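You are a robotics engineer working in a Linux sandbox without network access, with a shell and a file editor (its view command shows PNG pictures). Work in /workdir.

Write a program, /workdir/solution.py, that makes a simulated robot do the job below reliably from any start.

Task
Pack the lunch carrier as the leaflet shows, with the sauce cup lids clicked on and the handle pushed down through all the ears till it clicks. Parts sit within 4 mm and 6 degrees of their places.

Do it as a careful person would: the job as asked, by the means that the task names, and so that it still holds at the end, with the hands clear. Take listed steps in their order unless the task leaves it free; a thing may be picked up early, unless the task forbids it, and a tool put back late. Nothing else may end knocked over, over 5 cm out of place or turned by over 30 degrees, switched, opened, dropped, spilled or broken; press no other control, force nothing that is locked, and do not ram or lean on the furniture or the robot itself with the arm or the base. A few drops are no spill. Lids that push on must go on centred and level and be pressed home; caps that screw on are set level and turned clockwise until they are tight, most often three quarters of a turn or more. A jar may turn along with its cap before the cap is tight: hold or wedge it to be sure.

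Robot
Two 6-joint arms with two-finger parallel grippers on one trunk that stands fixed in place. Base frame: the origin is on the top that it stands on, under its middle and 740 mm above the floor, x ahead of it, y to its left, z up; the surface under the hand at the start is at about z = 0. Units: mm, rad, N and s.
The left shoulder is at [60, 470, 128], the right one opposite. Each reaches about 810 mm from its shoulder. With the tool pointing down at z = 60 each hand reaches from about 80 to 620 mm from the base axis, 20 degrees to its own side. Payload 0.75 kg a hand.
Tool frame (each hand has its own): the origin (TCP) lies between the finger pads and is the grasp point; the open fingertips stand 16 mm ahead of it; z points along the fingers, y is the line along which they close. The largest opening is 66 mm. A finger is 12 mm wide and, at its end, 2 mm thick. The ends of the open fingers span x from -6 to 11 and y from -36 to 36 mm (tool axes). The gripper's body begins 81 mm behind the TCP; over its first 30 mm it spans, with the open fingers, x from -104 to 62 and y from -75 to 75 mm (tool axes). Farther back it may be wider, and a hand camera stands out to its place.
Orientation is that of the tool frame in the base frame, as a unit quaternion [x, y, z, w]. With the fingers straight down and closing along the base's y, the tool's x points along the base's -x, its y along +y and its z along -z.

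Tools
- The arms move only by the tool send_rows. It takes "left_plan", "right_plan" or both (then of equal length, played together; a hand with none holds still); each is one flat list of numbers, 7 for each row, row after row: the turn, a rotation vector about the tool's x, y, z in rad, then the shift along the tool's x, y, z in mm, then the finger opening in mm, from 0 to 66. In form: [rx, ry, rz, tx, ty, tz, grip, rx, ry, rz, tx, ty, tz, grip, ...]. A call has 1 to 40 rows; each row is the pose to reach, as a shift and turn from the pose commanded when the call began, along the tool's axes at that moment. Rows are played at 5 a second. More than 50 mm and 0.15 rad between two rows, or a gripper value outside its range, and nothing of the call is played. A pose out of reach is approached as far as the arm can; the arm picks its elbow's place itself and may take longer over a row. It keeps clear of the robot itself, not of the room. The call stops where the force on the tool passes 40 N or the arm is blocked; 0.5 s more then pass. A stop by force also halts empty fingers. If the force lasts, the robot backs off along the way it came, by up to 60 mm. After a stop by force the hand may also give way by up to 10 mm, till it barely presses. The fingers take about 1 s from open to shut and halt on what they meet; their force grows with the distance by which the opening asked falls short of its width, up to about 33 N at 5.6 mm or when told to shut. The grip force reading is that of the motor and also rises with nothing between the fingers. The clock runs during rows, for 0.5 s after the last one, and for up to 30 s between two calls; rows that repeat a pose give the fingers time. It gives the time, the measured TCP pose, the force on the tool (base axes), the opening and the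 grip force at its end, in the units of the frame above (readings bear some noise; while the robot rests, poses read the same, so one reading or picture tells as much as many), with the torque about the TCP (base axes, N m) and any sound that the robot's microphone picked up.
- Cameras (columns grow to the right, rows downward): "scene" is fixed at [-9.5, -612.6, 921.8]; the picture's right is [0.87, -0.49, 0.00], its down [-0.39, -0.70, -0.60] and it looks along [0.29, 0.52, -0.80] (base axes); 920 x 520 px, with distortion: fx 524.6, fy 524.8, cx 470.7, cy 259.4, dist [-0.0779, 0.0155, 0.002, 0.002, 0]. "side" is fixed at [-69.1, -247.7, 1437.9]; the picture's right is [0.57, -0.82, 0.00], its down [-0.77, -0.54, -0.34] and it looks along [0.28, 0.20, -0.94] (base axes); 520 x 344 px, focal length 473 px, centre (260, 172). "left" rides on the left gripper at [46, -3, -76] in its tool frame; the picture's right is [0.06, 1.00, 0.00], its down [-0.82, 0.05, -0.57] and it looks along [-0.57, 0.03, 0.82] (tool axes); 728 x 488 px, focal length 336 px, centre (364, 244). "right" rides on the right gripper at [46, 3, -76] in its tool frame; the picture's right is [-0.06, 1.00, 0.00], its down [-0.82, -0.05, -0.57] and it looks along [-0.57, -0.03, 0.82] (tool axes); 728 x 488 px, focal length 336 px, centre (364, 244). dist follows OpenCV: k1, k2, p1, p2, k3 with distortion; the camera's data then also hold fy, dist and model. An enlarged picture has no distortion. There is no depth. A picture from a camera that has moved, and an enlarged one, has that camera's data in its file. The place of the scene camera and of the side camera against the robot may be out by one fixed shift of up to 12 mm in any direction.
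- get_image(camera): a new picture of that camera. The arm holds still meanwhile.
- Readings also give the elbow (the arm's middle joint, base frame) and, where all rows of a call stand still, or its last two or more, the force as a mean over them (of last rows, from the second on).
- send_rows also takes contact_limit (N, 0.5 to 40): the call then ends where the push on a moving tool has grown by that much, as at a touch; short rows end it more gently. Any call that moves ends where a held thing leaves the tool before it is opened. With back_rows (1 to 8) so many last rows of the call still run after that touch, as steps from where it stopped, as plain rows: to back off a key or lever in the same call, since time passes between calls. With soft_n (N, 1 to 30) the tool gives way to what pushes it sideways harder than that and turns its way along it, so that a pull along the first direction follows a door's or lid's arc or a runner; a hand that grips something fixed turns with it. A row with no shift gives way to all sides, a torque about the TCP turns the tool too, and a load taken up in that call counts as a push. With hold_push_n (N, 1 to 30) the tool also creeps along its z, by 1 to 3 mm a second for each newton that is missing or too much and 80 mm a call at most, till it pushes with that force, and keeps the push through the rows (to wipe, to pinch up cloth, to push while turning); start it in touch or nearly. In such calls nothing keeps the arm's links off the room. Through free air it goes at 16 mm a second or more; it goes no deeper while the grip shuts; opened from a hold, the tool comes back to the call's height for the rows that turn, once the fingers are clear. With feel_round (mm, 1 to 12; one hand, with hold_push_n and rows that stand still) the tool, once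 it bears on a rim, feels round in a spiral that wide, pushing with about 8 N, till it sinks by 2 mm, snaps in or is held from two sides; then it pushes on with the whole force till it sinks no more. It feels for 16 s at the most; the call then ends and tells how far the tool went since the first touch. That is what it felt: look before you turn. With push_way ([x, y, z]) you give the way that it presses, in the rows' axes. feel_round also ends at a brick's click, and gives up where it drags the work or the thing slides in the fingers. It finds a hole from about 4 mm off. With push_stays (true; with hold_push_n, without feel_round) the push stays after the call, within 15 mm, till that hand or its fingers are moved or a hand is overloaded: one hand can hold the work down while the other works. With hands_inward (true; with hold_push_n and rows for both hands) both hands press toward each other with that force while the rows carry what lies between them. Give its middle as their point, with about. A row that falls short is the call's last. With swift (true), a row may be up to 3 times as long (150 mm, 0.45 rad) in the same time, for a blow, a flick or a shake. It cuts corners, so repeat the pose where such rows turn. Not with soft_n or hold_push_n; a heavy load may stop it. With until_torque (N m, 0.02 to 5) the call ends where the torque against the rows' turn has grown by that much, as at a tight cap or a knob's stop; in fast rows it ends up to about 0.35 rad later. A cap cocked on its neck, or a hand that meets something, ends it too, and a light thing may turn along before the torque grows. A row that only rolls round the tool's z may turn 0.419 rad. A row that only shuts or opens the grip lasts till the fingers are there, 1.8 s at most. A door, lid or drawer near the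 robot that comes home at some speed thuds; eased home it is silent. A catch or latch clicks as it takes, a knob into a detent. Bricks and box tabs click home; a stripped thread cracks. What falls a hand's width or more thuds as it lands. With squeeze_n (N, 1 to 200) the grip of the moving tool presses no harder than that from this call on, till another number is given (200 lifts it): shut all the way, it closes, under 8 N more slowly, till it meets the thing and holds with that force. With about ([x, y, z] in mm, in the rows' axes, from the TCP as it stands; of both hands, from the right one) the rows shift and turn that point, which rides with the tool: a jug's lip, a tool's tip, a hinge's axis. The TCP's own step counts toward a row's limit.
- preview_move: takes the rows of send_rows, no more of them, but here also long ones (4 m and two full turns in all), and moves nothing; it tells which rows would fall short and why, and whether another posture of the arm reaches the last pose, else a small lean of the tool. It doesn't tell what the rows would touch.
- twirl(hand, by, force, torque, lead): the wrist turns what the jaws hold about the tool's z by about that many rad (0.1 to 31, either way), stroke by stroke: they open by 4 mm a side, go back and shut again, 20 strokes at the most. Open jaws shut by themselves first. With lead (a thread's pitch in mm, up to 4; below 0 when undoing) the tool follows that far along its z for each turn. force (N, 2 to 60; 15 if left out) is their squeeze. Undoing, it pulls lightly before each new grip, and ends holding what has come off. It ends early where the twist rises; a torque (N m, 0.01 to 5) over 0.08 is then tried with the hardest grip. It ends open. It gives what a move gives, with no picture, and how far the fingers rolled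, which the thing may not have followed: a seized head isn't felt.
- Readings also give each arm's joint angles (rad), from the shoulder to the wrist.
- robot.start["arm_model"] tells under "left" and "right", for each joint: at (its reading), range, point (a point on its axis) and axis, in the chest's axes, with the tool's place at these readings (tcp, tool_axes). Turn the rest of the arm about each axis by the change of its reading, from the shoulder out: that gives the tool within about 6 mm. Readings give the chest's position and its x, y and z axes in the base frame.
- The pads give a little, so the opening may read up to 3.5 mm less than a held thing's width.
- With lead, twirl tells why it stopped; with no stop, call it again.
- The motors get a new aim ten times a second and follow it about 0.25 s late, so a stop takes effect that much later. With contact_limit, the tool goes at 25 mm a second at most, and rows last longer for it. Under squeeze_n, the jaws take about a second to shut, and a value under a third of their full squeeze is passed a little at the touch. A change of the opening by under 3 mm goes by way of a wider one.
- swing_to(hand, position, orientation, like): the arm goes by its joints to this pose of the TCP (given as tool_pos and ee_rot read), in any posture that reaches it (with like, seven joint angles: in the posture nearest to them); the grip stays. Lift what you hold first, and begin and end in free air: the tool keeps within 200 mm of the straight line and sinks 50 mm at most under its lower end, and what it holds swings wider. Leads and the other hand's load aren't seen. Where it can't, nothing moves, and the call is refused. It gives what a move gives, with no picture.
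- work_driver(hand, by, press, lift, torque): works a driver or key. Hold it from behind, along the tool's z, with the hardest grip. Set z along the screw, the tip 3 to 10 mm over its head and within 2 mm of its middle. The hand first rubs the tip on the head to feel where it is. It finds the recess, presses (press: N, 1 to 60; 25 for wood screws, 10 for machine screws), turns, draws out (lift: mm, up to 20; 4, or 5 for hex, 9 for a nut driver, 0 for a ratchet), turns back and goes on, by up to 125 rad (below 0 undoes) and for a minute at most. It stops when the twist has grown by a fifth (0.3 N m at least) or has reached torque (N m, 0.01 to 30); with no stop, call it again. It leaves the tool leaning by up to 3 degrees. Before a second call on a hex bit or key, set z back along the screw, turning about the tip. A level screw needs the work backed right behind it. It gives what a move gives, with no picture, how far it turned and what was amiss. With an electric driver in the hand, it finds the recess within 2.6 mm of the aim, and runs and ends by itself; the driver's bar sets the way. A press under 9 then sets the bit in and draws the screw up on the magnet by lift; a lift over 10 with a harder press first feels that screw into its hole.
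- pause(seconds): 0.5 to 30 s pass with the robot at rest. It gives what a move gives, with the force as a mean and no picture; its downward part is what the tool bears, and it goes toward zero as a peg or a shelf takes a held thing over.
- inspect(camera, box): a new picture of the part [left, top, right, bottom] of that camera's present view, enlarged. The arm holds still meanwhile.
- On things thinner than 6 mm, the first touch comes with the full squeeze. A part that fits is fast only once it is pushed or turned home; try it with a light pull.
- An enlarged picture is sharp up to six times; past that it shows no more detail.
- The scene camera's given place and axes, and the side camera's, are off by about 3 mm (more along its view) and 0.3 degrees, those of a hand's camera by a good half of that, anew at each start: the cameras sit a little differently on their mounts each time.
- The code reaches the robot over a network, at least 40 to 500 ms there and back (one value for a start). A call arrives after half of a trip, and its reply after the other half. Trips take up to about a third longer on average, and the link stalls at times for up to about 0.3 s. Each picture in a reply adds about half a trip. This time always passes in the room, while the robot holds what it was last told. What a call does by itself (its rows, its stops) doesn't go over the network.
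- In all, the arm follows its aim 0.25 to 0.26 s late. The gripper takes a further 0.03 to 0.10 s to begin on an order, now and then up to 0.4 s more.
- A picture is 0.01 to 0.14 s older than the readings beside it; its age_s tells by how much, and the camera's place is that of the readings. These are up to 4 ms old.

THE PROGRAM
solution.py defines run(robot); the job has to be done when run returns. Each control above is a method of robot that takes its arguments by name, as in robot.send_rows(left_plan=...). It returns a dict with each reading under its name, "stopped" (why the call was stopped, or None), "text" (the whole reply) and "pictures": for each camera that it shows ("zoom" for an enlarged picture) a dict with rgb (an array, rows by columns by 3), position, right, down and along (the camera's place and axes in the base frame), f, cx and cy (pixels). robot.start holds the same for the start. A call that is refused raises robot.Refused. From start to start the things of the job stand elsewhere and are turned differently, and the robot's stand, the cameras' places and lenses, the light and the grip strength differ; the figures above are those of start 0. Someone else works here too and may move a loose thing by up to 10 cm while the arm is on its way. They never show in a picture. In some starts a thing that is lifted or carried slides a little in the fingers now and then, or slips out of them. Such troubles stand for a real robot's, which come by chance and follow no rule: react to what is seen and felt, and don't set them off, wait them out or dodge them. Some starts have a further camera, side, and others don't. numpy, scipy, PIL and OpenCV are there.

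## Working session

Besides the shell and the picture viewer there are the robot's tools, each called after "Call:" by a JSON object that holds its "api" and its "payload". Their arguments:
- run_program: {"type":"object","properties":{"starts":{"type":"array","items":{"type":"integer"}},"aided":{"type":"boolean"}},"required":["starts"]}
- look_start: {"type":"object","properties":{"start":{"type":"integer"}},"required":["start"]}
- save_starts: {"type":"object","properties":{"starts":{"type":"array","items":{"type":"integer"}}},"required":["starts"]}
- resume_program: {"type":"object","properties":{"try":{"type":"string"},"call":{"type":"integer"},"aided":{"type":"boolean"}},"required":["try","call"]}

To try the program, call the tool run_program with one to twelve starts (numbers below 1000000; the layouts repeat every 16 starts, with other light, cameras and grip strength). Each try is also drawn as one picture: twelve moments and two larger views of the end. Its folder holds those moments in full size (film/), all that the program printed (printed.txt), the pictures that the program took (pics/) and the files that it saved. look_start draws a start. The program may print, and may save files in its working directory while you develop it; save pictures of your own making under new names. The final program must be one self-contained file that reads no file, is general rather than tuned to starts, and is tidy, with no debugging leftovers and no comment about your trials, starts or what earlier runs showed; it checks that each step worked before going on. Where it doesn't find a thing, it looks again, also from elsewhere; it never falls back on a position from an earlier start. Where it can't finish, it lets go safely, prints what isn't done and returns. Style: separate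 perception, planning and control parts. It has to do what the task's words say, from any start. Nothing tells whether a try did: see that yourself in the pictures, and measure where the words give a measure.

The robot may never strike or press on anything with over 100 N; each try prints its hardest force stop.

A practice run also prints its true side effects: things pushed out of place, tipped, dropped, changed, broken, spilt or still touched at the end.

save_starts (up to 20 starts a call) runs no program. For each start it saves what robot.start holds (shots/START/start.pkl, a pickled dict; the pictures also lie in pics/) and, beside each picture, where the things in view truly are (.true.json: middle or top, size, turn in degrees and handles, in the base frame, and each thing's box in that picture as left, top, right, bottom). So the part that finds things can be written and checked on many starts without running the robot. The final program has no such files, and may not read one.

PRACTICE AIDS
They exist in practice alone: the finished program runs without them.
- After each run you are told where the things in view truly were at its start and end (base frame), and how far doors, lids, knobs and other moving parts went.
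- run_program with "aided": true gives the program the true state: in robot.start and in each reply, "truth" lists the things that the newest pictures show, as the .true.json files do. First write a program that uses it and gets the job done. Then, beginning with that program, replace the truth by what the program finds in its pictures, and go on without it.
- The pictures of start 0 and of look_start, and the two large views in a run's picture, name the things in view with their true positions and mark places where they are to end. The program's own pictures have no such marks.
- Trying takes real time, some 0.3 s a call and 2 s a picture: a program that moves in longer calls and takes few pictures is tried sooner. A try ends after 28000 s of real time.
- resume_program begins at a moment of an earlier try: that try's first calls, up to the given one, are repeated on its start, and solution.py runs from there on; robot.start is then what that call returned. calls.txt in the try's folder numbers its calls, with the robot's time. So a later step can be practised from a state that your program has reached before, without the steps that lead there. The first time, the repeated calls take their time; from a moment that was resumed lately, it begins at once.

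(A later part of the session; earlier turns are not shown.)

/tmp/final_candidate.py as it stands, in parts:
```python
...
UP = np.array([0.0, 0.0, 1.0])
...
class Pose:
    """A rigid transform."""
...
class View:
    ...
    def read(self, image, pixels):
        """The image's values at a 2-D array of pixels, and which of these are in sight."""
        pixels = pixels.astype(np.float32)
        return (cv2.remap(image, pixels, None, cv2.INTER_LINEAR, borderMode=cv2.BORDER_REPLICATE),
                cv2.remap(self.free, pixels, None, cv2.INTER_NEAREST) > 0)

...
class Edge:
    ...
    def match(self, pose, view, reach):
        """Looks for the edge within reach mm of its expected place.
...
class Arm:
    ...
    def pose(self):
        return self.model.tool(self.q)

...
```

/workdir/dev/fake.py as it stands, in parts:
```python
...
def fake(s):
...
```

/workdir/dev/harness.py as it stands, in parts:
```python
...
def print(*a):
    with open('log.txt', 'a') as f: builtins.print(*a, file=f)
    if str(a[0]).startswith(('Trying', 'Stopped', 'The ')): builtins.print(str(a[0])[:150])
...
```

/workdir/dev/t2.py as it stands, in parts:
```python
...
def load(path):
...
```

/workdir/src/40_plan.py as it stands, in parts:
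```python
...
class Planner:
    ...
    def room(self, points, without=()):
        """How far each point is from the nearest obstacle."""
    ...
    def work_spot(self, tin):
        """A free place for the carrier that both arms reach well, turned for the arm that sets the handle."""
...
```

View /workdir/runs/035_start35/film.png

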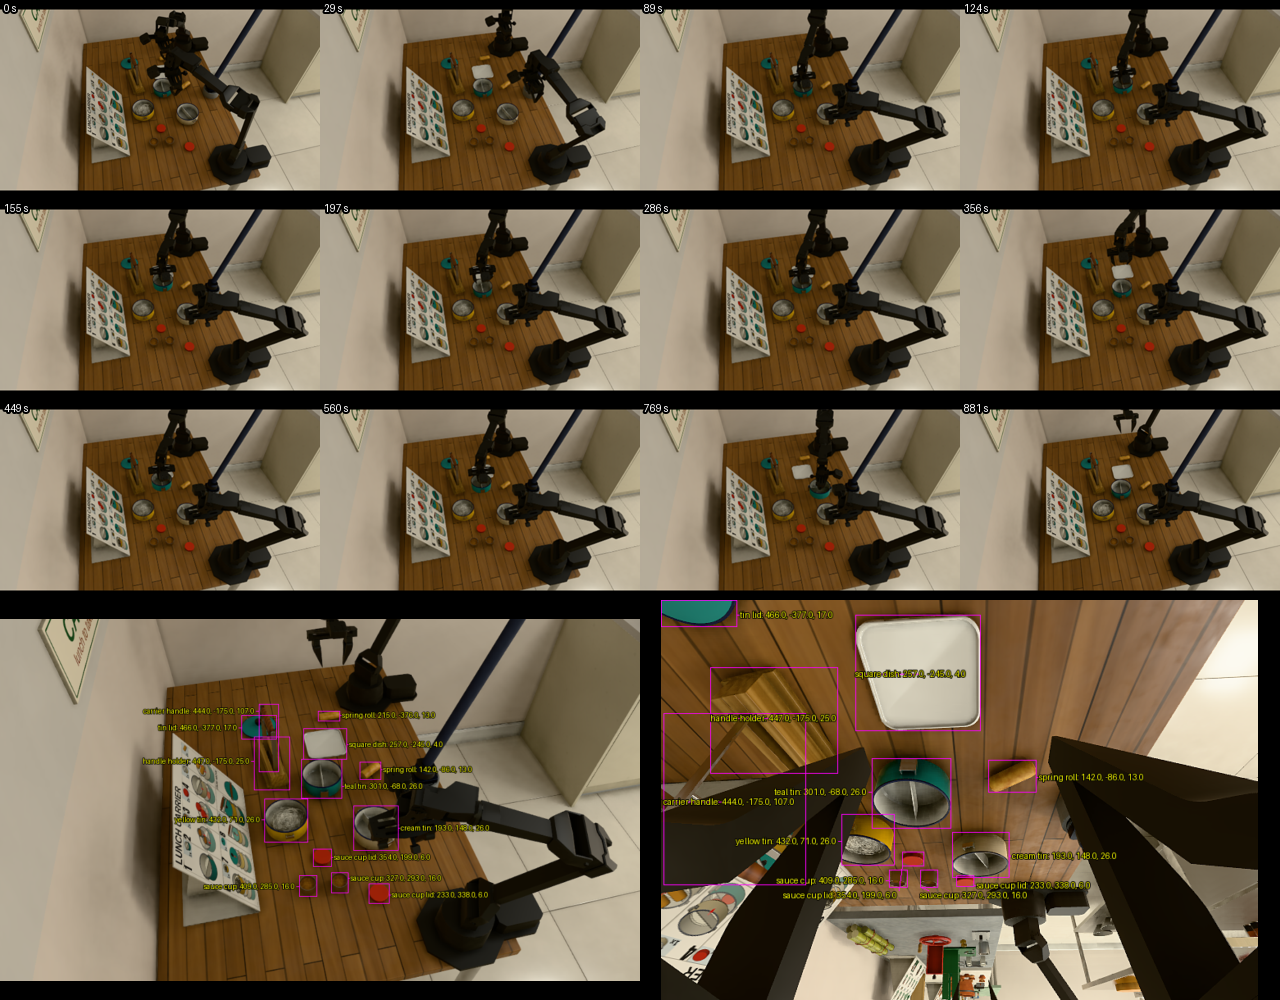

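```bash
cd /workdir && cat dev/t32.py; grep -n "def columns" -A8 src/30_parts.py | head -60; grep -H "^PUT" runs/035*/log.txt | sed 's/runs.035_start//; s/.log.txt:PUT//' | sort -k2,4 -s
```

```text
exec(open('dev/fake.py').read())
for s in range(16):
    job = fake(s); sc, pl = job.scene, job.planner; out = []
    for part in sc.in_order:
        if part.pose is None: out.append('?'); continue
        if part is sc.tins[0]: part.seat = pl.work_spot(part)
        arm = part.arm = pl.arm_for(part); g = grasp_of(part)
        try:
            pl.face(arm, part); tool = part.pose @ g.tool(part.lean); q = arm.model.joints(tool)
            out.append('%3.0f%s' % (pl.clearance(arm, q, g.opening(part.lean), [part]), '*' if part.lean else ''))
        except Trouble: out.append('FAIL')
        part.packed = True; part.pose = part.place if part.base is None or part.base.pose else None
    print(s, ' '.join(out))
205:    def columns(self):
206-        """Upright cylinders that enclose the part, as rows of x, y, top and radius."""
207-        return np.array([[0, 0, self.height, self.radius]])
208-
209-    def feet(self):
210-        """The points that have to be over their places when the part is set down."""
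211-        return np.outer([0] if self.round else [-1, 1], (self.radius, 0, 0))
212-
213-    def like_turns(self):
--
241:    def columns(self):
242-        return np.array([[0, 0, self.height, self.radius], [60, 0, self.EAR, 14], [-60, 0, self.EAR, 14]])
243-
244-    def _clear_of_wall(self, points, eye):
245-        on_rim = points + (eye - points) * (self.level - points[..., 2:]) / (eye[2] - points[..., 2:])
246-        return np.linalg.norm(on_rim[..., :2], axis=-1)
247-
248-    def hides(self, points, eye):
249-        """Which points in the tin lie behind its wall or its divider."""
--
422:    def columns(self):
423-        return np.array([[x, 0, self.height, 17] for x in (-24, 0, 24)])
424-
425-    def score(self, chart):
426-        return chart.bar(chart.tone(self.TONE), 68, 22, 8)
427-
428-    def outline(self, eye):
429-        return [Edge.silhouette(self.BODY, eye, self.TONE)]
430-
--
484:    def columns(self):
485-        return np.array([[x, 0, self.height, 16] for x in np.linspace(-56, 56, 6)])
486-
487-    def score(self, chart):
488-        return chart.bar(chart.tone("rosewood"), 104, 15, 8)
489-
490-    def outline(self, eye):
491-        return [Edge.silhouette(self.GRIP, eye, "rosewood")]
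492-
23 12.5 -2 -6.5 -1 rel -0.8 0.2 19.6 true -1.8 -6.6 0 0 seen 0.8 -7.0 -0.4 tin 1.1 0.1 0
40 12.5 -2 -6.5 1 rel -0.4 1.3 18.4 true 7.2 -6.3 -3 0 seen 4.5 -6.2 -3.0 tin 0.8 0.3 0
42 12.5 -2 -6.5 -1 rel 0.4 1.2 19.8 true -0.8 -5.0 0 0 seen -1.0 -5.5 -0.3 tin 1.3 0.2 0
42 12.5 -2 -6.5 -1 rel -0.1 1.0 20.5 true -5.7 -2.8 -2 0 seen -5.2 -4.0 -2.9 tin 1.3 0.2 0
42027 12.5 -2 -6.5 -1 rel 0.0 2.6 22.9 true -2.1 -3.5 0 138 seen -1.7 -3.8 -2.8 tin 1.2 0.3 0
48 12.5 -2 -6.5 1 rel 0.5 -0.4 20.8 true 0.8 -6.1 -1 0 seen -0.0 -5.7 -0.7 tin 0.1 0.1 0
48 12.5 -2 -6.5 1 rel -1.3 0.3 18.9 true 1.4 -5.7 0 0 seen 0.4 -5.6 -0.8 tin 0.1 0.1 0
23 12.5 5 0 -1 rel -0.1 -0.1 13.9 true -2.0 -1.5 -6 0 seen 1.6 -1.6 -5.0 tin 1.1 0.1 0
23 12.5 5 0 -1 rel -1.2 -0.6 11.4 true -0.4 0.0 0 0 seen 0.7 0.0 -0.3 tin 1.1 0.1 0
40 12.5 5 0 1 rel -1.2 -0.8 14.0 true -2.0 1.2 -1 0 seen -2.5 1.5 -1.9 tin 0.8 0.3 0
40 12.5 5 0 1 rel -0.4 -1.3 14.4 true -2.9 2.4 1 0 seen -2.9 2.4 -0.6 tin 0.8 0.3 0
42 12.5 5 0 -1 rel -0.7 -0.7 11.0 true 3.3 -0.0 -1 0 seen 3.8 0.1 -0.9 tin 1.3 0.2 0
42027 12.5 5 0 -1 rel 1.1 -0.6 9.6 true 1.5 -1.2 -1 180 seen 1.1 -2.1 -1.7 tin 1.2 0.3 0
48 12.5 5 0 1 rel 0.7 0.3 7.2 true -1.6 0.6 -2 0 seen -1.2 1.2 -2.7 tin 0.1 0.1 0
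23 14.5 9 0.6 -1 rel -0.3 -0.4 9.3 true -0.8 1.0 0 0 seen 1.3 0.6 -0.5 tin 1.1 0.1 0
23 14.5 9 0.6 -1 rel 0.2 0.0 7.1 true 0.2 1.3 0 0 seen -0.6 1.1 -0.3 tin 1.1 0.1 0
23 14.5 9 0.6 -1 rel -0.3 0.2 8.9 true 1.1 1.6 0 0 seen -0.6 1.7 -0.0 tin 1.1 0.1 0
40 14.5 9 0.6 1 rel -0.9 -0.5 8.3 true 1.6 1.9 -1 0 seen 1.0 1.7 -1.7 tin 0.8 0.3 0
40 14.5 9 0.6 1 rel -0.2 -1.0 8.0 true -1.5 2.9 -1 0 seen -2.0 2.1 -1.8 tin 0.8 0.3 0
40 14.5 9 0.6 1 rel -0.2 -0.3 8.5 true -0.2 1.5 0 0 seen -0.2 2.0 -1.5 tin 0.8 0.3 0
42 14.5 9 0.6 -1 rel 0.2 1.0 6.3 true -3.0 1.8 -1 0 seen -2.8 1.4 -0.1 tin 1.3 0.2 0
42 14.5 9 0.6 -1 rel 0.6 0.2 6.7 true -0.5 1.0 -1 0 seen -0.6 0.7 -0.1 tin 1.3 0.2 0
42 14.5 9 0.6 -1 rel 0.3 1.0 6.7 true -1.3 2.2 0 0 seen -0.5 1.0 -0.2 tin 1.3 0.2 0
42027 14.5 9 0.6 -1 rel 0.6 0.1 7.3 true 2.2 0.4 0 0 seen 2.2 0.7 0.9 tin 1.2 0.3 0
48 14.5 9 0.6 1 rel 0.0 0.5 6.2 true -3.4 -0.2 -1 0 seen -3.3 1.0 -2.0 tin 0.1 0.1 0
48 14.5 9 0.6 1 rel -1.3 0.3 7.0 true 0.2 0.6 0 0 seen -0.3 0.7 -1.6 tin 0.1 0.1 0
23 15 12 0.6 -1 rel -0.4 0.4 3.5 true -0.8 1.0 0 0 seen 0.6 0.9 0.1 tin 1.1 0.1 0
23 15 12 0.6 -1 rel -0.7 -0.2 3.2 true -1.2 1.0 0 0 seen 0.4 0.8 -0.3 tin 1.1 0.1 0
23 15 12 0.6 -1 rel -0.2 -1.3 3.7 true 0.8 -0.6 0 0 seen 0.2 -0.4 -0.9 tin 1.1 0.1 0
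40 15 12 0.6 1 rel -0.0 1.2 -0.5 true -0.3 -0.2 -2 0 seen -0.8 0.4 -2.9 tin 0.8 0.3 0
40 15 12 0.6 1 rel 0.9 0.4 2.1 true -1.6 0.6 0 0 seen -0.8 0.9 -1.3 tin 0.8 0.3 0
40 15 12 0.6 1 rel -1.3 -0.1 4.0 true -0.2 1.5 0 0 seen -0.5 1.3 -1.5 tin 0.8 0.3 0
42 15 12 0.6 -1 rel 1.0 0.3 2.9 true -1.1 1.3 0 0 seen -1.2 0.9 0.3 tin 1.3 0.2 0
42 15 12 0.6 -1 rel 0.9 1.3 2.2 true -1.3 2.2 -1 0 seen -1.1 2.0 -0.7 tin 1.3 0.2 0
42 15 12 0.6 -1 rel 0.1 1.2 3.2 true -0.3 2.0 -1 0 seen -0.4 1.4 -0.5 tin 1.3 0.2 0
42027 15 12 0.6 -1 rel 1.5 1.0 3.5 true 1.0 -0.3 0 180 seen 0.8 -0.5 -0.4 tin 1.2 0.3 0
42027 15 12 0.6 -1 rel 0.2 -2.2 2.9 true -0.1 0.4 -1 180 seen -0.4 -0.4 -1.8 tin 1.2 0.3 0
48 15 12 0.6 1 rel -1.3 -0.1 2.8 true -0.2 1.5 0 0 seen 0.0 1.0 -0.7 tin 0.1 0.1 0
```

```bash
cd /workdir && sed -n 400,470p src/30_parts.py; for s in 42027 48; do grep -n -B7 "does not lie flat'" runs/035_start$s/log.txt | cut -c1-170; done
```

```text
        return [top.only(~facing), foot.only(facing & ~shiny)]


class TinLid(Shape):
    radius, height, level, round = 61.0, 34.0, 10.0, True

    def score(self, chart):
        teal = chart.tone("teal")
        return chart.ring(teal, 25, 57) - chart.ring(teal, 63, 70, 0.2), None

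    def outline(self, eye):
        return [Edge.circle(59.0, 7.3, "teal")]


class Roll(Shape):
    """A spring roll; its x axis runs along it."""

    radius, height, level = 38.0, 25.0, 14.0
    play_in_hand = (3, 0.2, 2, 1e-4, 0.05, 0.003)
    TONE, DISH = "crust", 4.0
    BODY = spindle([(10, 15), (31, 14.8), (35.5, 13), (38, 6)], 12.5, 25 / 30)

    def columns(self):
        return np.array([[x, 0, self.height, 17] for x in (-24, 0, 24)])

    def score(self, chart):
        return chart.bar(chart.tone(self.TONE), 68, 22, 8)

    def outline(self, eye):
        return [Edge.silhouette(self.BODY, eye, self.TONE)]

    def rest(self, pose, views):
        """The pose at the height of what the roll lies on: the pale dish or the table."""
        beside = pose @ Edge.strokes([[(-25, y, 0), (25, y, 0)] for y in (-28, 28)], "").points
        reads = [view.read(tone(view, "pale"), view.project(beside)[None]) for view in views]
        pale = sum(values[seen].sum() for values, seen in reads) > 0.3 * sum(seen.sum() for _, seen in reads)
        return pose.raised(self.DISH * pale - pose.p[2])

    def fit(self, pose, views, *how):
        """Allows for a roll that is propped up on the rim of the dish."""
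        lying, share, covariance = fit_outline(self, pose, views, *how)
        free, best, _ = fit_outline(self, lying, views, (4, 4, 3, 0.02, 0.05, 0.06))
        propped = best > share + 0.1 and free.p[2] > lying.p[2]
        return Pose.flat(free.p, free.yaw) if propped else lying, max(share, best), covariance


class RollOnEdge(Roll):
    height, level = 30.0, 17.0
    BODY = (Roll.BODY - 12.5 * UP)[:, [0, 2, 1]] + 15 * UP


class RollOnBevel(Roll):
    """A roll that has come to rest rolled by this angle, between its flat side and its edge."""

    height, level = 28.0, 16.0

    def __init__(self, rolled):
        self.rolled = rolled
        self.BODY = Pose(13.6 * UP, rot((rolled, 0, 0))) @ (Roll.BODY - 12.5 * UP)

    def like_turns(self):
        return [0.0]


class PackedRoll(Roll):
    TONE = "golden"
    BODY = spindle([(10, 15), (31, 14.8), (36, 12.5)], 12.5, 25 / 30)
    rest, fit = Shape.rest, Shape.fit


class Handle(Shape):
544-   fit278 Roll v1 share 0.80 moved [ 1.3  0.2 -6.1] [ 0.4 -2.2  0.1] -> [ 298.3 -395.6   -6.1]
545-   fit279 Roll v2 share 0.48 moved [ 0.8  0.4 -0. ] [ 0.  -0.   1.7] -> [ 297.9 -395.3   -0. ]
546-   fit280 Roll v2 share 0.61 moved [-0.5  0.6 -5.3] [ 0.6  2.7 -1.6] -> [ 297.4 -394.7   -5.3]
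547-   grip #598 right width 41.9 force 0.1
548-   go #599 miss [0.1 0.3 0.6]
549-   go #600 miss [-0.2  0.3  0.1]
550-   grip #601 right width 27.8 force 10.3
551:   TROUBLE ('the spring roll does not lie flat',) ['work', 'work', 'advance', 'advance', 'pack', 'take_hold']
184-   fit93 Roll v1 share 0.99 moved [ 0.2  0.1 -3.9] [ 0.4 -0.   0.1] -> [ 352.4 -214.     0.1]
185-   fit94 Roll v2 share 0.81 moved [-0.1 -0.5 -0. ] [-0.  -0.   0.3] -> [ 352.2 -214.6    4. ]
186-   fit95 Roll v2 share 1.00 moved [ 0.2  0.5 -3.6] [ 0.5 -0.  -0.1] -> [ 352.4 -214.1    0.4]
187-   grip #217 right width 41.8 force 0.2
188-   go #218 miss [-0.7  0.3 -0.4]
189-   go #219 miss [-0.4  0.4 -0.3]
190-   grip #220 right width 28.1 force 9.6
191:   TROUBLE ('the spring roll does not lie flat',) ['work', 'work', 'advance', 'advance', 'pack', 'take_hold']
```

```bash
cd /workdir && cat src/50_control.py; cat dev/base.py | head -60
```

```text
# ======================================================================================
# Control
# ======================================================================================

class Arm:
    """Moves one soft arm to true poses, allowing for its joints' sag and friction."""

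    STIFFNESS = np.array([43.0, 265.0, 227.0, 78.0, 37.0, 10.0])
    FINEST = np.array([0.6, 0.8, 0.8, 1.2, 1.2, 2.5]) / 1000

    def __init__(self, robot, side):
        self.robot, self.side = robot, side
        start = robot.start
        self.chain = Chain(start["arm_model"][side], np.array(start["chest position"]))
        self.outward = np.sign(self.chain.shoulder[1])
        self.opening, self.load, self.heard = OPEN, 0.0, ""
        self.held = self.partner = self.view = None
        self.surprise = np.zeros((3, 6))
        self.take(start)
        self.model = Calibration(self.chain, self.chain.tool(self.q).inv @ View(start["pictures"][side]).pose)
        self.aim = self.q - self._lag(self.q, np.zeros(6, int))

    def take(self, reply):
        """Joins the pose and joint readings of a reply into one set of joint angles."""
        q = np.array(reply[self.side + "_joint angles"])[Chain.JOINTS]
        read = Pose(reply[self.side + "_tool_pos"], Rotation.from_quat(reply[self.side + "_ee_rot"]).as_matrix())
        tool, J = self.chain.jacobian(q)
        gain = J.T / np.r_[[0.1] * 3, [0.001] * 3] ** 2
        self.q = q + np.linalg.solve(gain @ J + np.eye(6) / 0.0006 ** 2, gain @ tool.twist_to(read))
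        self.width = reply[self.side + "_width"]

    @property
    def pose(self):
        return self.model.tool(self.q)

    @property
    def goal(self):
        """The pose at which the held part is in its place."""
        return self.held.place @ self.held.grip.inv

    @property
    def limbs(self):
        """Clouds of points round the upper arm, the forearm and the hand."""
        shoulder, elbow, wrist = self.chain.frames(self.q)[1][[1, 2, 4]]
        return rod(shoulder, elbow, 42), rod(elbow, wrist, 45), np.vstack([wrist, self.pose @ hand_points(self.width)])

    @property
    def heard_click(self):
        return "snap" in self.heard or "click" in self.heard

    @property
    def heard_slip(self):
        return "left the tool" in self.heard

    def _give(self, q, newtons, point=(0, 0, 0)):
        """How far the joints give way under a downward force at a point of the tool."""
        tool, points, axes = self.chain.frames(q)
        return newtons * (axes * np.cross(UP, tool @ point - points)).sum(1) / 1000 / self.STIFFNESS

    def _lag(self, q, way):
        """Where the joints come to rest against their aim after moving this way (-1, 0 or 1 each)."""
        friction = np.array([5.0, 4.5 + 1.3 * abs(self.chain.weight_torques(q)[1]), 7.5, 3.0, 4.0, 5.0]) / 1000
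        sag = np.array([0, 1, 1, 0, 0, 0]) * (0.004 + friction)
        return sag - way * friction + self._give(q, self.load) + self.surprise[way, np.arange(6)]

    def aims_along(self, legs, pace=1.0):
        """Aims that lead smoothly along legs (lists of joint angles), and the way each joint goes last."""
        aims, last, lag, way = [], self.q, self.q - self.aim, np.zeros(6, int)
        for number, leg in enumerate(legs):
            path = np.array([last, *leg])
            tools = [self.chain.tool(q) for q in path]
            twists = [a.twist_to(b) for a, b in zip(tools, tools[1:])]
            run = np.cumsum([0] + [1e-6 + max(np.linalg.norm(t[:3]), 320 * np.linalg.norm(t[3:])) for t in twists])
            if run[-1] < 1 and (aims or number < len(legs) - 1):
                continue
            count = int(max(4 + np.sqrt(run[-1]) / pace, 2 + run[-1] / 26))
            moving = np.ptp(path, axis=0) > self.FINEST
            for share in np.sin(np.linspace(0, np.pi / 2, count + 1)[1:]) ** 2:
                q = np.where(moving, [np.interp(share * run[-1], run, angles) for angles in path.T], last)
                way = np.where(moving, np.sign(q - last), way).astype(int)
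                lag = lag + 0.4 * moving * (self._lag(q, way) - lag)
                aims.append(q - lag)
                last = q
        return aims, way

    def adapt(self, goal, way, before):
        """Learns from where a free move ended."""
        miss = (self.q - goal) * (way != 0)
        stuck = (way != 0) & ((self.q - before) * way < 0.3 * abs(goal - before))
        miss = np.clip(0.35 * miss - 0.001 * way * stuck, -0.004, 0.004)
        self.surprise += 0.4 * miss
        self.surprise[way, np.arange(6)] += 0.6 * miss
        self.surprise = np.clip(self.surprise, -0.025, 0.025)

    def rows(self, aims):
        origin = self.chain.tool(self.aim).inv
        steps = [origin @ self.chain.tool(aim) for aim in aims]
        return [float(v) for step in steps for v in (*rotvec(step.R), *step.p, self.opening)]

    def stopped_at(self, aims):
        """The aim that holds after a stop: the one on the way that lies nearest to the tool."""
        tool = self.chain.tool(self.q - self._lag(self.q, np.zeros(6, int)))
        on_the_way = np.vstack([np.linspace(a, b, 12) for a, b in zip([self.aim, *aims], aims)])
        return min(on_the_way,
                   key=lambda aim: np.linalg.norm(self.chain.tool(aim).twist_to(tool) * (1, 1, 1, 50, 50, 50)))

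    def line(self, goal, start=None):
        """Joint angles along the straight way to a pose."""
        path = [self.q if start is None else start]
        start = self.model.tool(path[0])
        twist = start.twist_to(goal)
        count = 1 + int(max(np.linalg.norm(twist[:3]) / 15, np.linalg.norm(twist[3:]) / 0.12))
        for i in range(count):
            path.append(self.model.joints(start.moved(twist * (i + 1) / count), path[-1]))
            if path[-1] is None:
                raise Trouble(f"the {self.side} arm does not reach that far")
        return path[1:]

    def go(self, *goals, pace=1.0, free=True):
        """Moves in straight lines through poses; free tells that nothing is touched."""
        legs = [self.line(goals[0])]
        for goal in goals[1:]:
            legs.append(self.line(goal, legs[-1][-1]))
        follow({self: legs}, pace, free)

    def miss(self, goal, point=(0, 0, 0)):
        """How far a point of the tool is from where it would be at the goal."""
        return self.pose @ point - goal @ point

    def aside(self, goal):
        """How far the tool, or the foot of what it holds, is beside where it would be at the goal."""
        points = self.held.grip @ self.held.shape.feet() if self.held else np.zeros((1, 3))
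        return np.hypot(*self.miss(goal, points)[:, :2].T).max()

    def settle(self, goal, within=0.8, tries=6):
        """Comes down to a pose, again and again till it ends near enough."""
        for _ in range(tries):
            self.go(*([goal] if self.miss(goal)[2] > 5 else [goal.raised(9), goal]))
            if self.aside(goal) < within:
                return

    def sink_to(self, goal):
        """Goes straight down to the height of a pose, touching what is in the way."""
        self.go(self.pose.raised(-self.miss(goal)[2]), free=False)

    def lower(self, goal):
        """Sinks toward the height of a pose in short steps, till something is in the way."""
        height = self.miss(goal)[2]
        for left in np.linspace(height, 0, 2 + int(abs(height) / 10))[1:]:
            self.sink_to(goal.raised(left))
            if self.miss(goal)[2] > left + 4:
                return

    def press(self, newtons, point=(0, 0, 0)):
        """Presses down harder by so much with a point of the tool."""
        give = self._give(self.q, newtons, point)
        play({self: [self.aim + give * share for share in (*np.linspace(0, 1, 4 + int(abs(newtons) / 3))[1:], 1)]})

    def grip(self, opening, squeeze=200.0):
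        self.opening = min(opening, OPEN)
        play({self: [self.aim] * 2}, squeeze_n=squeeze)

    def withdraw(self, opening, way=45):
        """Opens the fingers that far and draws them back; they open fully in the next move."""
        self.load = 0.0
        self.grip(opening)
        self.go(self.pose.backed(way))
        self.opening = OPEN

    def look(self, table):
        """A picture of the hand's camera with its true pose, which also refines the calibration."""
        reply = self.robot.pause(seconds=0.5)
        self.take(reply)
        self.partner.take(reply)
        view = self._view(self.robot.get_image(camera=self.side)["pictures"][self.side])
        covariance = table.register(view, self.model.expect_camera(self.q)[1])
        if covariance is not None:
            self.model.learn(self.q, view.pose, covariance)
        view.pose = self.pose @ self.model.mount()
        if view.wood is None:
            view.wood = table.wood
        self.view = view
        return view

    def look_closely(self, points):
        """An enlarged picture of what lies at these points."""
        box = self.view.within(self.view.pose @ (self.pose @ self.model.mount()).inv).box_around(points)
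        return self._view(self.robot.inspect(camera=self.side, box=box)["pictures"]["zoom"])

    def _view(self, picture):
        view = View(picture)
        view.pose, view.wood = self.pose @ self.model.mount(), self.view and self.view.wood
        view.hide_fingers(self.pose, self.width)
        return view


def play(aims, **options):
    """Plays rows for one or both arms together; aims maps each arm to its list."""
    length = max(len(own) for own in aims.values())
    first = next(iter(aims))
    for start in range(0, length, 40):
        part = {arm: (own + own[-1:] * (length - len(own)))[start:start + 40] for arm, own in aims.items()}
        reply = first.robot.send_rows(**{arm.side + "_plan": arm.rows(own) for arm, own in part.items()}, **options)
        stopped = reply["stopped"] or "out of reach" in reply["text"] and "a pose is out of reach"
        for arm in (first, first.partner):
            arm.take(reply)
        for arm, own in part.items():
            arm.aim = arm.q if "now the measured one" in reply["text"] else arm.stopped_at(own) if stopped else own[-1]
            arm.heard += reply["text"]
        if stopped:
            raise Trouble(stopped)


def follow(legs, pace=1.0, free=True):
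    """Leads one or both arms along their ways; legs maps each arm to its lists of joint angles."""
    plans = {arm: (arm.q, *arm.aims_along(own, pace)) for arm, own in legs.items()}
    play({arm: aims for arm, (_, aims, _) in plans.items()})
    if free:
        for arm, (before, _, way) in plans.items():
            arm.adapt(legs[arm][-1][-1], way, before)


import sys, time, glob, pickle; sys.path.insert(0, 'dev')
exec(''.join(open(f).read() for f in sorted(glob.glob('src/*.py'))))
np.set_printoptions(suppress=True, linewidth=200, precision=2)
def mkview(d):
    rgb = d['rgb'] if d['rgb'].ndim == 3 else cv2.imdecode(d['rgb'], 1)
    v = View(dict(rgb=rgb, f=d['f'][0], fy=d['f'][1], cx=d['c'][0] + .5, cy=d['c'][1] + .5, position=d['p'], right=d['R'][:, 0], down=d['R'][:, 1], along=d['R'][:, 2]))
    v.free = d['free'] if d['free'].shape == rgb.shape[:2] else cv2.imdecode(d['free'], 0); v.wood = d['wood']; return v
def loadsv(n):
    vs, tr = pickle.load(open('dev/sv_%s.pkl' % n, 'rb')); return [mkview(d) for d in vs], tr
def sheet(ims, cols, path='view/a.png'):
    ims = [im if im.ndim == 3 else np.dstack([im] * 3) for im in ims]
    h = max(i.shape[0] for i in ims); w = max(i.shape[1] for i in ims)
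    ims = [np.pad(i, ((0, h - i.shape[0] + 2), (0, w - i.shape[1] + 2), (0, 0))) for i in ims]
    while len(ims) % cols: ims.append(ims[0] * 0)
    cv2.imwrite(path, np.clip(np.vstack([np.hstack(ims[i:i + cols]) for i in range(0, len(ims), cols)]), 0, 255).astype(np.uint8)[..., ::-1])
def draw(v, shape, pose, size=260, base=None, reach=2.5, margin=1.35):
    c = pose @ (0, 0, shape.height / 2); px = v.project(c); r = margin * max(shape.radius, shape.height / 2) * v.focal[0] / max((v.pose.inv @ c)[2], 20)
    if (v.pose.inv @ c)[2] < 20 or (px < -r / 3).any() or (px > v.size + r / 3).any(): return None
    r = min(r, 400)
    k = size / 2 / r; M = np.array([[k, 0, size / 2 - k * px[0]], [0, k, size / 2 - k * px[1]]])
    src = v.rgb if base is None else np.dstack([np.clip(tone(v, base) * 200, 0, 255).astype(np.uint8)] * 3)
    im = cv2.warpAffine(src, M, (size, size), flags=cv2.INTER_CUBIC)
    if hasattr(shape, 'outline'):
        for e in shape.outline(pose.inv @ v.pose.p):
            if not len(e.points): continue
            w = pose @ e.points; w = w + e.swell * unit(np.cross(w - v.pose.p, e.tangents @ pose.R.T))
            for q in v.project(w): cv2.circle(im, tuple(int(a) for a in np.clip((M[:, :2] @ q + M[:, 2]) * 16, -1e6, 1e6)), 10, (0, 255, 0), -1, cv2.LINE_AA, 4)
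    return im
class Log:
    def __init__(s, run):
        s.__dict__ = pickle.load(open(glob.glob('runs/%s*' % run.replace('_', '_start') if '_' not in run else 'runs/' + run.replace('_', '_start'))[0] + '/log.pkl', 'rb'))
    def view(s, i): return mkview(s.views[i])
    def fit(s, i):
        f = s.fits[i]; sh = object.__new__(globals()[f['shape'][0]]); sh.__dict__.update(f['shape'][1]); vs = []
        for j, p, R in f['views']: v = s.view(j); v.pose = Pose(p, R); v.id = j; vs.append(v)
        return sh, Pose(*f['pose']), Pose(*f['out']), vs, f
def label(im, t):
    im = np.ascontiguousarray(im); cv2.putText(im, t, (3, 14), 0, 0.5, (255, 0, 255), 1, cv2.LINE_AA); return im
```

```bash
cd /workdir && grep -n "def finger_points" -A10 src/*.py; sed -n 222,240p src/30_parts.py; cat dev/harness.py | head -80; grep -n -B14 "^PUT 15" runs/035_start42/log.txt | cut -c1-160 | head -50
```

```text
src/20_table.py:9:def finger_points(opening):
src/20_table.py-10-    """Corners of both fingers in the tool frame, as an array [finger, point, axis]."""
src/20_table.py-11-    one = np.array([(x, opening / 2 + y, z) for z, xs, ys in FINGER_SECTIONS for x in xs for y in ys])
src/20_table.py-12-    return np.stack([one, one * (1, -1, 1)])
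src/20_table.py-13-
src/20_table.py-14-
src/20_table.py-15-class View:
src/20_table.py-16-    """A picture with its camera's pose."""
src/20_table.py-17-
src/20_table.py-18-    def __init__(self, picture):
src/20_table.py-19-        self.rgb = np.asarray(picture["rgb"])

    def rest(self, pose, views):
        return pose


class Tin(Shape):
    """A tin; its x axis runs through the ears."""

    radius, height, level, least = 62.0, 52.0, 51.0, 0.3
    RIM, BEAD, FLOOR, PITCH, DIVIDER, EAR = 59.25, 1.75, 7.0, 46.3, 36.5, 42.0

    def __init__(self, colour, divided=True):
        self.colour, self.divided = colour, divided

    def score(self, chart):
        navy = chart.tone("navy", widened)
        rim = chart.ring(navy, 58, 60.5, 0.45) - chart.ring(navy, 49, 53, 0.2)
        return rim * ramp(chart.ring(chart.tone("pale"), 50, 55, 0.2), 0.2, 0.5), None

import pickle, time, traceback, os, io
np.set_printoptions(suppress=True, linewidth=200, precision=1)
import builtins
def print(*a):
    with open('log.txt', 'a') as f: builtins.print(*a, file=f)
    if str(a[0]).startswith(('Trying', 'Stopped', 'The ')): builtins.print(str(a[0])[:150])
class Spy:
    def __init__(s, robot):
        s._r = robot; s.start = robot.start; s.Refused = robot.Refused; s.n = 0; s.log = []; s.truth = robot.start.get('truth'); s.t = 0; s.last = None
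    def __getattr__(s, name):
        f = getattr(s._r, name)
        def call(**kw):
            s.n += 1
            r = f(**kw); d = dict(r); d.pop('pictures', None)
            s.log.append((s.n, name, kw, d)); s.t = r.get('time', s.t)
            if 'time' in r: s.last = r
            if r.get('pictures') and r.get('truth'): s.truth = r['truth']
            odd = [l for l in r['text'].split('\n') if l and not l.startswith(('time', 'left_', 'right_', 'chest', 'left joints', 'right joints', 'truth'))]
            if odd and not r.get('pictures'): print('   #%d' % s.n, ' | '.join(odd)[:300])
            return r
        return call
import zlib; IDS = {}; SPY = None; VIEWS = []; FITS = []
def P(p): return '%s yaw %.1f tilt %s' % (p.p, np.degrees(p.yaw), np.degrees(p.R[:2, 2]))
def view_id(v):
    key = zlib.crc32(np.ascontiguousarray(v.rgb[::7, ::7]))
    if key not in IDS:
        IDS[key] = len(VIEWS)
        VIEWS.append(dict(rgb=cv2.imencode('.png', v.rgb)[1].ravel(), f=v.focal, c=v.centre, p=v.pose.p, R=v.pose.R, free=cv2.imencode('.png', v.free)[1].ravel(), wood=v.wood, n=SPY.n, truth=SPY.truth))
    return IDS[key]
_fit = fit_outline
def fit_outline(shape, pose, views, spread, *a, **k):
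    out = _fit(shape, pose, views, spread, *a, **k)
    FITS.append(dict(shape=(type(shape).__name__, dict(shape.__dict__)), pose=(pose.p, pose.R), out=(out[0].p, out[0].R), views=[(view_id(v), v.pose.p, v.pose.R) for v in views], spread=spread, a=a, k=k, share=out[1], n=SPY.n))
    d = pose.twist_to(out[0])
    if len(views) < 8: print('   fit%d %s v%d share %.2f moved %s %s -> %s' % (len(FITS) - 1, type(shape).__name__, len(views), out[1], d[:3], np.degrees(d[3:]), out[0].p))
    return out
def traced(cls, name, after):
    f = getattr(cls, name)
    def g(self, *a, **k):
        r = f(self, *a, **k); after(self, r, *a, **k); return r
    setattr(cls, name, g)
def held(arm):
    if not arm.held: return ''
    tr = ' '.join('%s%s/%d/%d' % (t['name'][:2], [int(c) for c in t['centre']], t['yaw'], t['tilt']) for t in (SPY.last.get('truth') or []) if t['name'].endswith('tin') or t['name'] == 'carrier handle') if 'handle' in arm.held.name else ''
    return ' held ' + P(arm.held.place.inv @ arm.pose @ arm.held.grip) + ' F %s ' % SPY.last[arm.side + '_wrist_force'] + tr
traced(Arm, 'go', lambda s, r, *g, **k: print('   go #%d miss %s%s' % (SPY.n, s.miss(g[-1]), held(s))))
traced(Arm, 'grip', lambda s, r, *a, **k: print('   grip #%d %s width %.1f force %.1f' % (SPY.n, s.side, s.width, SPY.last[s.side + '_grip_force'])))
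traced(Arm, 'press', lambda s, r, *a, **k: print('   press #%d %.0f %s' % (SPY.n, a[0], held(s))))
_adapt = Arm.adapt; ADAPT = []
def adapt(s, goal, way, before):
    ADAPT.append(dict(n=SPY.n, side=s.side, goal=goal, way=way, before=before, q=s.q, aim=s.aim, load=s.load, surprise=s.surprise.copy(), held=s.held and s.held.name)); _adapt(s, goal, way, before)
Arm.adapt = adapt
_learn = Calibration.learn; LEARN = []
def learn(s, q, cam, cov):
    d = s.expect_camera(q)[0].twist_to(cam); LEARN.append((s.chain.shoulder[1] > 0, q, cam.p, cam.R, cov, d, SPY.n)); _learn(s, q, cam, cov)
Calibration.learn = learn
class Pk(pickle.Pickler):
    def persistent_id(s, o):
        if isinstance(o, Spy): return 'robot'
        if isinstance(o, type) and globals().get(o.__name__) is o and o.__module__ == Pose.__module__: return o.__name__
class Un(pickle.Unpickler):
    def persistent_load(s, i): return SPY if i == 'robot' else G[i]
G = dict(globals())
def report(job):
    tr = SPY.truth or []
    base = [t for t in tr if t['name'] == job.scene.top.name]
    if base:
        B = Pose.flat(base[0]['centre'][:2] + [0], np.radians(base[0]['yaw']))
        print('  TRUE', '; '.join('%s %s yaw %.0f tilt %s' % (t['name'], B.inv @ t['centre'], np.degrees(wrap(np.radians(t['yaw']) - B.yaw, np.pi)), t.get('tilt')) for t in tr if np.hypot(*(B.inv @ t['centre'])[:2]) < 70))
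    B = job.scene.top.pose.raised(-job.scene.top.pose.p[2])
    print('  SEEN', '; '.join('%s %s yaw %.1f' % (p.name, (B.inv @ p.pose).p, np.degrees(wrap(p.pose.yaw - B.yaw, np.pi))) for p in job.scene.parts if p.packed))
_advance = Job.advance; _run = run
class Enough(BaseException): pass
def advance(job):
    job.count = i = getattr(job, 'count', -1) + 1
    for a in job.arms:
        if a.view: a.view.tones = {}
    Pk(open('state%d.pkl' % SPY.n, 'wb')).dump((job, SPY.n))
    todo = job.scene.to_do(); k = job.scene.in_order.index(todo[0]) + 1 if todo else 0
    what = 'recover' if job.troubled else 'survey' if job.scene.missing() else '%d %s' % (k, todo[0].name)
76-   go #117 miss [-1.3  0.8 -0.7] held [ 1.5 -0.4 15.2] yaw -0.3 tilt [-0.1  0.1] F [-0.9, 1.6, 2.8] 
77-   go #118 miss [ 1.4 -0.7 -1.1] held [-1.6  0.4 14.8] yaw 0.1 tilt [ 0.1 -0.2] F [0.0, -1.2, 1.7] 
78-   go #119 miss [-1.3  0.8  0.1] held [ 1.6 -0.5 16. ] yaw 0.0 tilt [-0.2  0.2] F [0.7, 1.0, 4.1] 
79-   go #120 miss [ 0.7 -0.7 -0.5] held [-0.9  0.4 15.4] yaw -0.3 tilt [0.  0.1] F [0.1, 0.5, 1.8] 
80-   go #121 miss [-0.6  0.  -0.5] held [ 0.6  0.2 15.4] yaw 0.4 tilt [ 0.  -0.1] F [0.1, 1.8, 3.5] 
81-   fit64 PackedRoll v2 share 0.65 moved [-0.1  0.   0.1] [0. 0. 0.] -> [ 0.9  0.  29.7]
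82-   fit65 PackedRoll v2 share 0.66 moved [-0.1 -0.   0.8] [-0.  -0.9 -0. ] -> [ 0.8 -0.  30.3]
83-   fit66 PackedRoll v2 share 0.66 moved [-0.4 -0.3  0.8] [-0.  -2.3  0.4] -> [ 0.5 -0.3 30.3]
84-   go #125 miss [-0.4  0.1 -1. ] held [1.  0.3 2.9] yaw 0.5 tilt [ 0.2 -0.1] F [2.0, 1.7, 3.8] 
85-   grip #126 right width 33.8 force 0.1
86-   go #127 miss [ 0.2  1.  -1.4]
87-   fit67 Tin v2 share 0.93 moved [-0.4 -0.1 -0.3] [-0.1 -0.   0.2] -> [196.  -24.2  46. ]
88-   fit68 Tin v2 share 0.85 moved [-0.3 -0.  -0. ] [-0.  -0.   0.2] -> [196.  -24.1  46.3]
89-   fit69 PackedRoll v2 share 0.64 moved [-0.1  0.1 -0. ] [ 0.  -0.  -0.2] -> [188.  -47.6  53.3]
90:PUT 15 12 0.6 -1 rel 1.0 0.3 2.9 true -1.1 1.3 0 0 seen -1.2 0.9 0.3 tin 1.3 0.2 0
--
240-   fit117 Roll v2 share 0.73 moved [ 1.3  0.1 -0.3] [ 0.   1.1 -0. ] -> [ 1.5  0.1 29.3]
241-   fit118 Roll v2 share 0.71 moved [ 1.3  0.2 -0.2] [0.  1.1 0.1] -> [ 1.5  0.2 29.3]
242-   fit119 Tin v2 share 0.94 moved [-0.3 -0.1 -0. ] [-0.   0.  -0.3] -> [195.6 -24.3  46.3]
243-   go #273 miss [ 0.2 -0.  -0.2] held [-0.2 -0.2 47.8] yaw -0.1 tilt [0.1 0.3] F [1.6, -0.1, 3.8] 
244-   go #274 miss [-0.8 -0.1 -1. ] held [ 0.7  0.5 14.9] yaw -0.1 tilt [ 0.1 -0.4] F [0.9, 1.5, 1.7] 
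245-   fit120 PackedRoll v2 share 0.65 moved [ 0.  -0.   0.1] [-0. -0.  0.] -> [ 0.9  0.  29.7]
246-   fit121 PackedRoll v2 share 0.66 moved [0.6 0.  1.2] [ 0. -1. -0.] -> [ 1.5  0.  30.8]
247-   fit122 PackedRoll v2 share 0.66 moved [ 0.4 -0.1  1.3] [-0.  -1.7  0.1] -> [ 1.3 -0.1 30.9]
248-   go #278 miss [-0.3 -0.5 -1.7] held [0.9 1.3 2.2] yaw -0.3 tilt [ 0.  -0.5] F [0.1, -0.7, 2.3] 
249-   grip #279 right width 33.4 force 0.1
250-   go #280 miss [0.2 0.9 0.7]
251-   fit123 Tin v2 share 0.93 moved [-0.6 -1.1 -0. ] [-0.1 -0.   0.9] -> [195.  -25.4  46.3]
252-   fit124 Tin v2 share 0.93 moved [-0.6 -1.  -0. ] [-0.  -0.   0.9] -> [195.  -25.3  46.3]
253-   fit125 PackedRoll v2 share 0.71 moved [-0.1 -0.  -0. ] [ 0.  -0.  -0.4] -> [187.  -50.   53.3]
254:PUT 15 12 0.6 -1 rel 0.9 1.3 2.2 true -1.3 2.2 -1 0 seen -1.1 2.0 -0.7 tin 1.3 0.2 0
--
406-   fit174 Roll v2 share 0.81 moved [-0.   0.  -0.1] [ 0.   1.4 -0. ] -> [ 2.   0.  28.9]
407-   fit175 Tin v2 share 0.96 moved [ 0.   0.6 -0. ] [ 0.  -0.  -0.4] -> [195.  -24.6  46.3]
408-   go #427 miss [ 1.  -0.4 -1.3] held [-1.2  0.1 46.7] yaw 0.1 tilt [0.3 0.1] F [0.7, 0.9, 3.5] 
409-   go #428 miss [-1.  -0.5 -0.8] held [ 0.8  0.9 15.6] yaw 0.4 tilt [-0.  -0.4] F [-0.9, 0.4, 1.6] 
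410-   go #429 miss [-0.1 -0.4 -0.1] held [ 0.1  0.4 16.4] yaw -0.3 tilt [-0.1  0.2] F [0.0, 1.3, 2.6] 
411-   fit176 PackedRoll v2 share 0.68 moved [-0.1 -0.   0.2] [-0.   0.1  0. ] -> [ 1.9  0.  29.3]
412-   fit177 PackedRoll v2 share 0.66 moved [-0.1  0.1  1.1] [ 0.  -0.7 -0. ] -> [ 1.9  0.1 30.2]
413-   fit178 PackedRoll v2 share 0.64 moved [-0.3 -0.2  1.1] [-0.  -1.8  0.5] -> [ 1.7 -0.2 30.1]
414-   go #433 miss [-0.2 -0.7 -1.3] held [0.1 1.2 3.2] yaw -0.4 tilt [-0.1  0.2] F [0.3, 1.8, 3.6] 
415-   grip #434 right width 33.6 force 0.1
416-   go #435 miss [-0.2  0.5 -1. ]
417-   fit179 Tin v2 share 0.95 moved [-0.1 -1.  -0. ] [-0.1 -0.   0.7] -> [194.8 -25.6  46.3]
418-   fit180 Tin v2 share 0.96 moved [-0.2 -0.9 -0. ] [-0.  -0.   0.7] -> [194.8 -25.5  46.3]
419-   fit181 PackedRoll v2 share 0.77 moved [-0.2  0.5 -0. ] [ 0.  -0.  -0.2] -> [187.8 -49.9  53.3]
420:PUT 15 12 0.6 -1 rel 0.1 1.2 3.2 true -0.3 2.0 -1 0 seen -0.4 1.4 -0.5 tin 1.3 0.2 0
```

```bash
cd /workdir && grep -n "FINGER_SECTIONS =" -A3 src/*.py; cat > dev/t39.py <<'EOF'
import pickle, re, glob, numpy as np, sys
for d in sorted(glob.glob('runs/%s_start*' % sys.argv[1])):
    L = pickle.load(open(d + '/log.pkl', 'rb')); log = L['log']
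    def tin(n, way):
        for k, name, kw, r in (log[n:] if way > 0 else log[:n][::-1]):
            t = [t for t in r.get('truth') or [] if t['name'] == 'cream tin']
            if t and name in ('get_image', 'inspect'): return np.r_[t[0]['centre'], t[0]['yaw']]
    n = None
    for l in open(d + '/log.txt'):
        m = re.match(r'\s+grip #(\d+)', l)
        if m: n = int(m.group(1))
        if l.startswith('PUT'): print(d[14:], ' '.join(l.split()[1:9]), 'tin moved', (tin(n, 1) - tin(n - 1, -1)).round(1))
EOF
python dev/t39.py 035 | sort -k2,4 -s
```

```text
src/05_sizes.py:8:FINGER_SECTIONS = [(16, (-1.5, 8.5), (0, 2)), (0, (-7, 12), (1.4, 10)), (-16, (-13, 15.5), (2.8, 17.5)),
src/05_sizes.py-9-                   (-36, (-20, 21), (4.5, 26.5)), (-48, (-25, 30), (6, 29.5)), (-62, (-25, 30), (7, 31))]
src/05_sizes.py-10-
src/05_sizes.py-11-
23 12.5 -2 -6.5 -1 rel -0.8 0.2 19.6 tin moved [0. 0. 0. 0.]
40 12.5 -2 -6.5 1 rel -0.4 1.3 18.4 tin moved [0. 0. 0. 0.]
42 12.5 -2 -6.5 -1 rel 0.4 1.2 19.8 tin moved [0. 0. 0. 0.]
42 12.5 -2 -6.5 -1 rel -0.1 1.0 20.5 tin moved [0. 0. 0. 0.]
42027 12.5 -2 -6.5 -1 rel 0.0 2.6 22.9 tin moved [0. 0. 0. 0.]
48 12.5 -2 -6.5 1 rel 0.5 -0.4 20.8 tin moved [0. 0. 0. 0.]
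48 12.5 -2 -6.5 1 rel -1.3 0.3 18.9 tin moved [-1.  0.  0.  0.]
23 12.5 5 0 -1 rel -0.1 -0.1 13.9 tin moved [0. 0. 0. 0.]
23 12.5 5 0 -1 rel -1.2 -0.6 11.4 tin moved [0. 0. 0. 0.]
40 12.5 5 0 1 rel -1.2 -0.8 14.0 tin moved [0. 0. 0. 0.]
40 12.5 5 0 1 rel -0.4 -1.3 14.4 tin moved [0. 0. 0. 0.]
42 12.5 5 0 -1 rel -0.7 -0.7 11.0 tin moved [0. 0. 0. 0.]
42027 12.5 5 0 -1 rel 1.1 -0.6 9.6 tin moved [0. 0. 0. 0.]
48 12.5 5 0 1 rel 0.7 0.3 7.2 tin moved [0. 0. 0. 0.]
23 14.5 9 0.6 -1 rel -0.3 -0.4 9.3 tin moved [0. 0. 0. 0.]
23 14.5 9 0.6 -1 rel 0.2 0.0 7.1 tin moved [0. 0. 0. 0.]
23 14.5 9 0.6 -1 rel -0.3 0.2 8.9 tin moved [ 0. -1.  0.  1.]
40 14.5 9 0.6 1 rel -0.9 -0.5 8.3 tin moved [0. 0. 0. 0.]
40 14.5 9 0.6 1 rel -0.2 -1.0 8.0 tin moved [0. 0. 0. 0.]
40 14.5 9 0.6 1 rel -0.2 -0.3 8.5 tin moved [0. 0. 0. 0.]
42 14.5 9 0.6 -1 rel 0.2 1.0 6.3 tin moved [0. 0. 0. 0.]
42 14.5 9 0.6 -1 rel 0.6 0.2 6.7 tin moved [0. 0. 0. 0.]
42 14.5 9 0.6 -1 rel 0.3 1.0 6.7 tin moved [0. 0. 0. 0.]
42027 14.5 9 0.6 -1 rel 0.6 0.1 7.3 tin moved [0. 0. 0. 0.]
48 14.5 9 0.6 1 rel 0.0 0.5 6.2 tin moved [0. 0. 0. 0.]
48 14.5 9 0.6 1 rel -1.3 0.3 7.0 tin moved [ 0.  0.  0. -1.]
23 15 12 0.6 -1 rel -0.4 0.4 3.5 tin moved [-1.  0.  0.  0.]
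23 15 12 0.6 -1 rel -0.7 -0.2 3.2 tin moved [ 0. -1.  0. -1.]
23 15 12 0.6 -1 rel -0.2 -1.3 3.7 tin moved [0. 0. 0. 0.]
40 15 12 0.6 1 rel -0.0 1.2 -0.5 tin moved [0. 0. 0. 0.]
40 15 12 0.6 1 rel 0.9 0.4 2.1 tin moved [ 0. -1.  0. -1.]
40 15 12 0.6 1 rel -1.3 -0.1 4.0 tin moved [ 0. -1.  0. -1.]
42 15 12 0.6 -1 rel 1.0 0.3 2.9 tin moved [0. 0. 0. 0.]
42 15 12 0.6 -1 rel 0.9 1.3 2.2 tin moved [-1. -1.  0.  1.]
42 15 12 0.6 -1 rel 0.1 1.2 3.2 tin moved [ 0. -1.  0.  0.]
42027 15 12 0.6 -1 rel 1.5 1.0 3.5 tin moved [0. 0. 0. 0.]
42027 15 12 0.6 -1 rel 0.2 -2.2 2.9 tin moved [ 0.  0.  0. -1.]
48 15 12 0.6 1 rel -1.3 -0.1 2.8 tin moved [ 0. -1.  0.  0.]
```

```bash
cd /workdir && cat dev/fake.py | head -30; cat > dev/t40.py <<'EOF'
exec(open('dev/fake.py').read())
for s in range(16):
    out = []
    for shift in ((0, 0), (16, 0), (-16, 0), (0, 16), (0, -16)):
        job = fake(s); sc, pl = job.scene, job.planner
        for p in sc.parts:
            if p.pose: p.pose = Pose(p.pose.p + (*shift, 0), p.pose.R)
        sc.holder = Pose(sc.holder.p + (*shift, 0), sc.holder.R)
        t = sc.tins[0]; spot = pl.work_spot(t)
        out.append('%3.0f %4.0f r%3.0f f%3.0f' % (*spot.p[:2], pl.room(spot.p[None] - 99 * UP, [t])[0], max(np.hypot(*(spot.p - a.chain.shoulder)[:2]) for a in job.arms)))
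    print(s, ' | '.join(out))
EOF
python dev/t40.py
```

```text
exec(open('dev/base.py').read())
import json
def truth(s):
    T={}
    for f in glob.glob('shots/%d/pics/*.true.json'%s):
        d=json.load(open(f)); d=d if isinstance(d,list) else d.get('things',d)
        for t in d: T[(t['name'],tuple(t['centre']))]=t
    return list(T.values())
class R: pass
def fake(s):
    r=R(); r.start=pickle.load(open('shots/%d/start.pkl'%s,'rb')); r.Refused=KeyError
    job=Job(r); T=truth(s); sc=job.scene
    for p in sc.parts:
        t=[t for t in T if t['name']==p.name]
        if not t: continue
        t=t[0]; T.remove(t); p.pose=Pose.flat(t['centre'][:2]+[p.shape.foot],np.radians(t['yaw']))
    sc.holder=sc.handle.pose.raised(-10)
    for t in T:
        if t['name']=='leaflet': sc.leaflet=Pose.flat((t['centre'][0]-70,t['centre'][1],0),np.radians(t['yaw']+90))
    return job
0 265  -20 r 90 f531 | 255  -20 r 75 f528 | 275  -15 r105 f531 | 260  -20 r100 f529 | 275  -15 r 83 f531
1 230   10 r108 f509 | 245   10 r107 f514 | 220    5 r109 f501 | 245    5 r106 f510 | 215    5 r107 f500
2 200    0 r124 f491 | 200    0 r116 f491 | 200    0 r134 f491 | 200    0 r120 f491 | 200    0 r111 f491
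3 255  -10 r 95 f518 | 240    0 r 78 f503 | 255  -15 r106 f523 | 270    0 r105 f515 | 205  -10 r 73 f501
4 160  -30 r106 f510 | 165  -25 r108 f506 | 195  -40 r100 f528 | 195  -25 r104 f513 | 155  -40 r104 f519
5 235    5 r 84 f506 | 255    0 r 85 f509 | 220    5 r 84 f501 | 250   -5 r 90 f512 | 235  -10 r 84 f511
6 250    0 r 99 f507 | 265    5 r 99 f517 | 230    5 r 97 f505 | 250    5 r 97 f512 | 245   -5 r 98 f510
7 200  -25 r107 f514 | 200  -25 r104 f514 | 215  -15 r107 f509 | 200  -10 r108 f500 | 250  -20 r106 f525
8 265  -15 r104 f527 | 255  -20 r 92 f527 | 250  -15 r105 f521 | 250  -15 r107 f521 | 275  -15 r100 f531
9 240  -20 r 91 f522 | 250  -20 r 88 f526 | 250  -20 r103 f526 | 245  -20 r107 f524 | 245  -20 r 78 f524
10 185  -25 r 82 f510 | 195  -20 r 80 f508 | 185  -35 r 85 f520 | 195  -15 r 83 f503 | 155  -25 r 84 f504
11 200    0 r107 f490 | 205   -5 r107 f497 | 200    0 r114 f490 | 200    0 r121 f490 | 220   -5 r107 f501
12 195  -40 r 95 f528 | 180  -40 r101 f524 | 260  -20 r100 f529 | 195  -35 r106 f523 | 165  -45 r 91 f526
13 190  -15 r107 f502 | 200  -10 r107 f500 | 180  -20 r107 f505 | 200   -5 r106 f495 | 170  -15 r108 f497
14 200   -5 r107 f495 | 200   -5 r107 f495 | 200   -5 r108 f495 | 200    0 r118 f491 | 200  -20 r106 f510
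15 200    0 r145 f490 | 200    0 r145 f490 | 200    0 r145 f490 | 200    0 r145 f490 | 200    0 r133 f490
```

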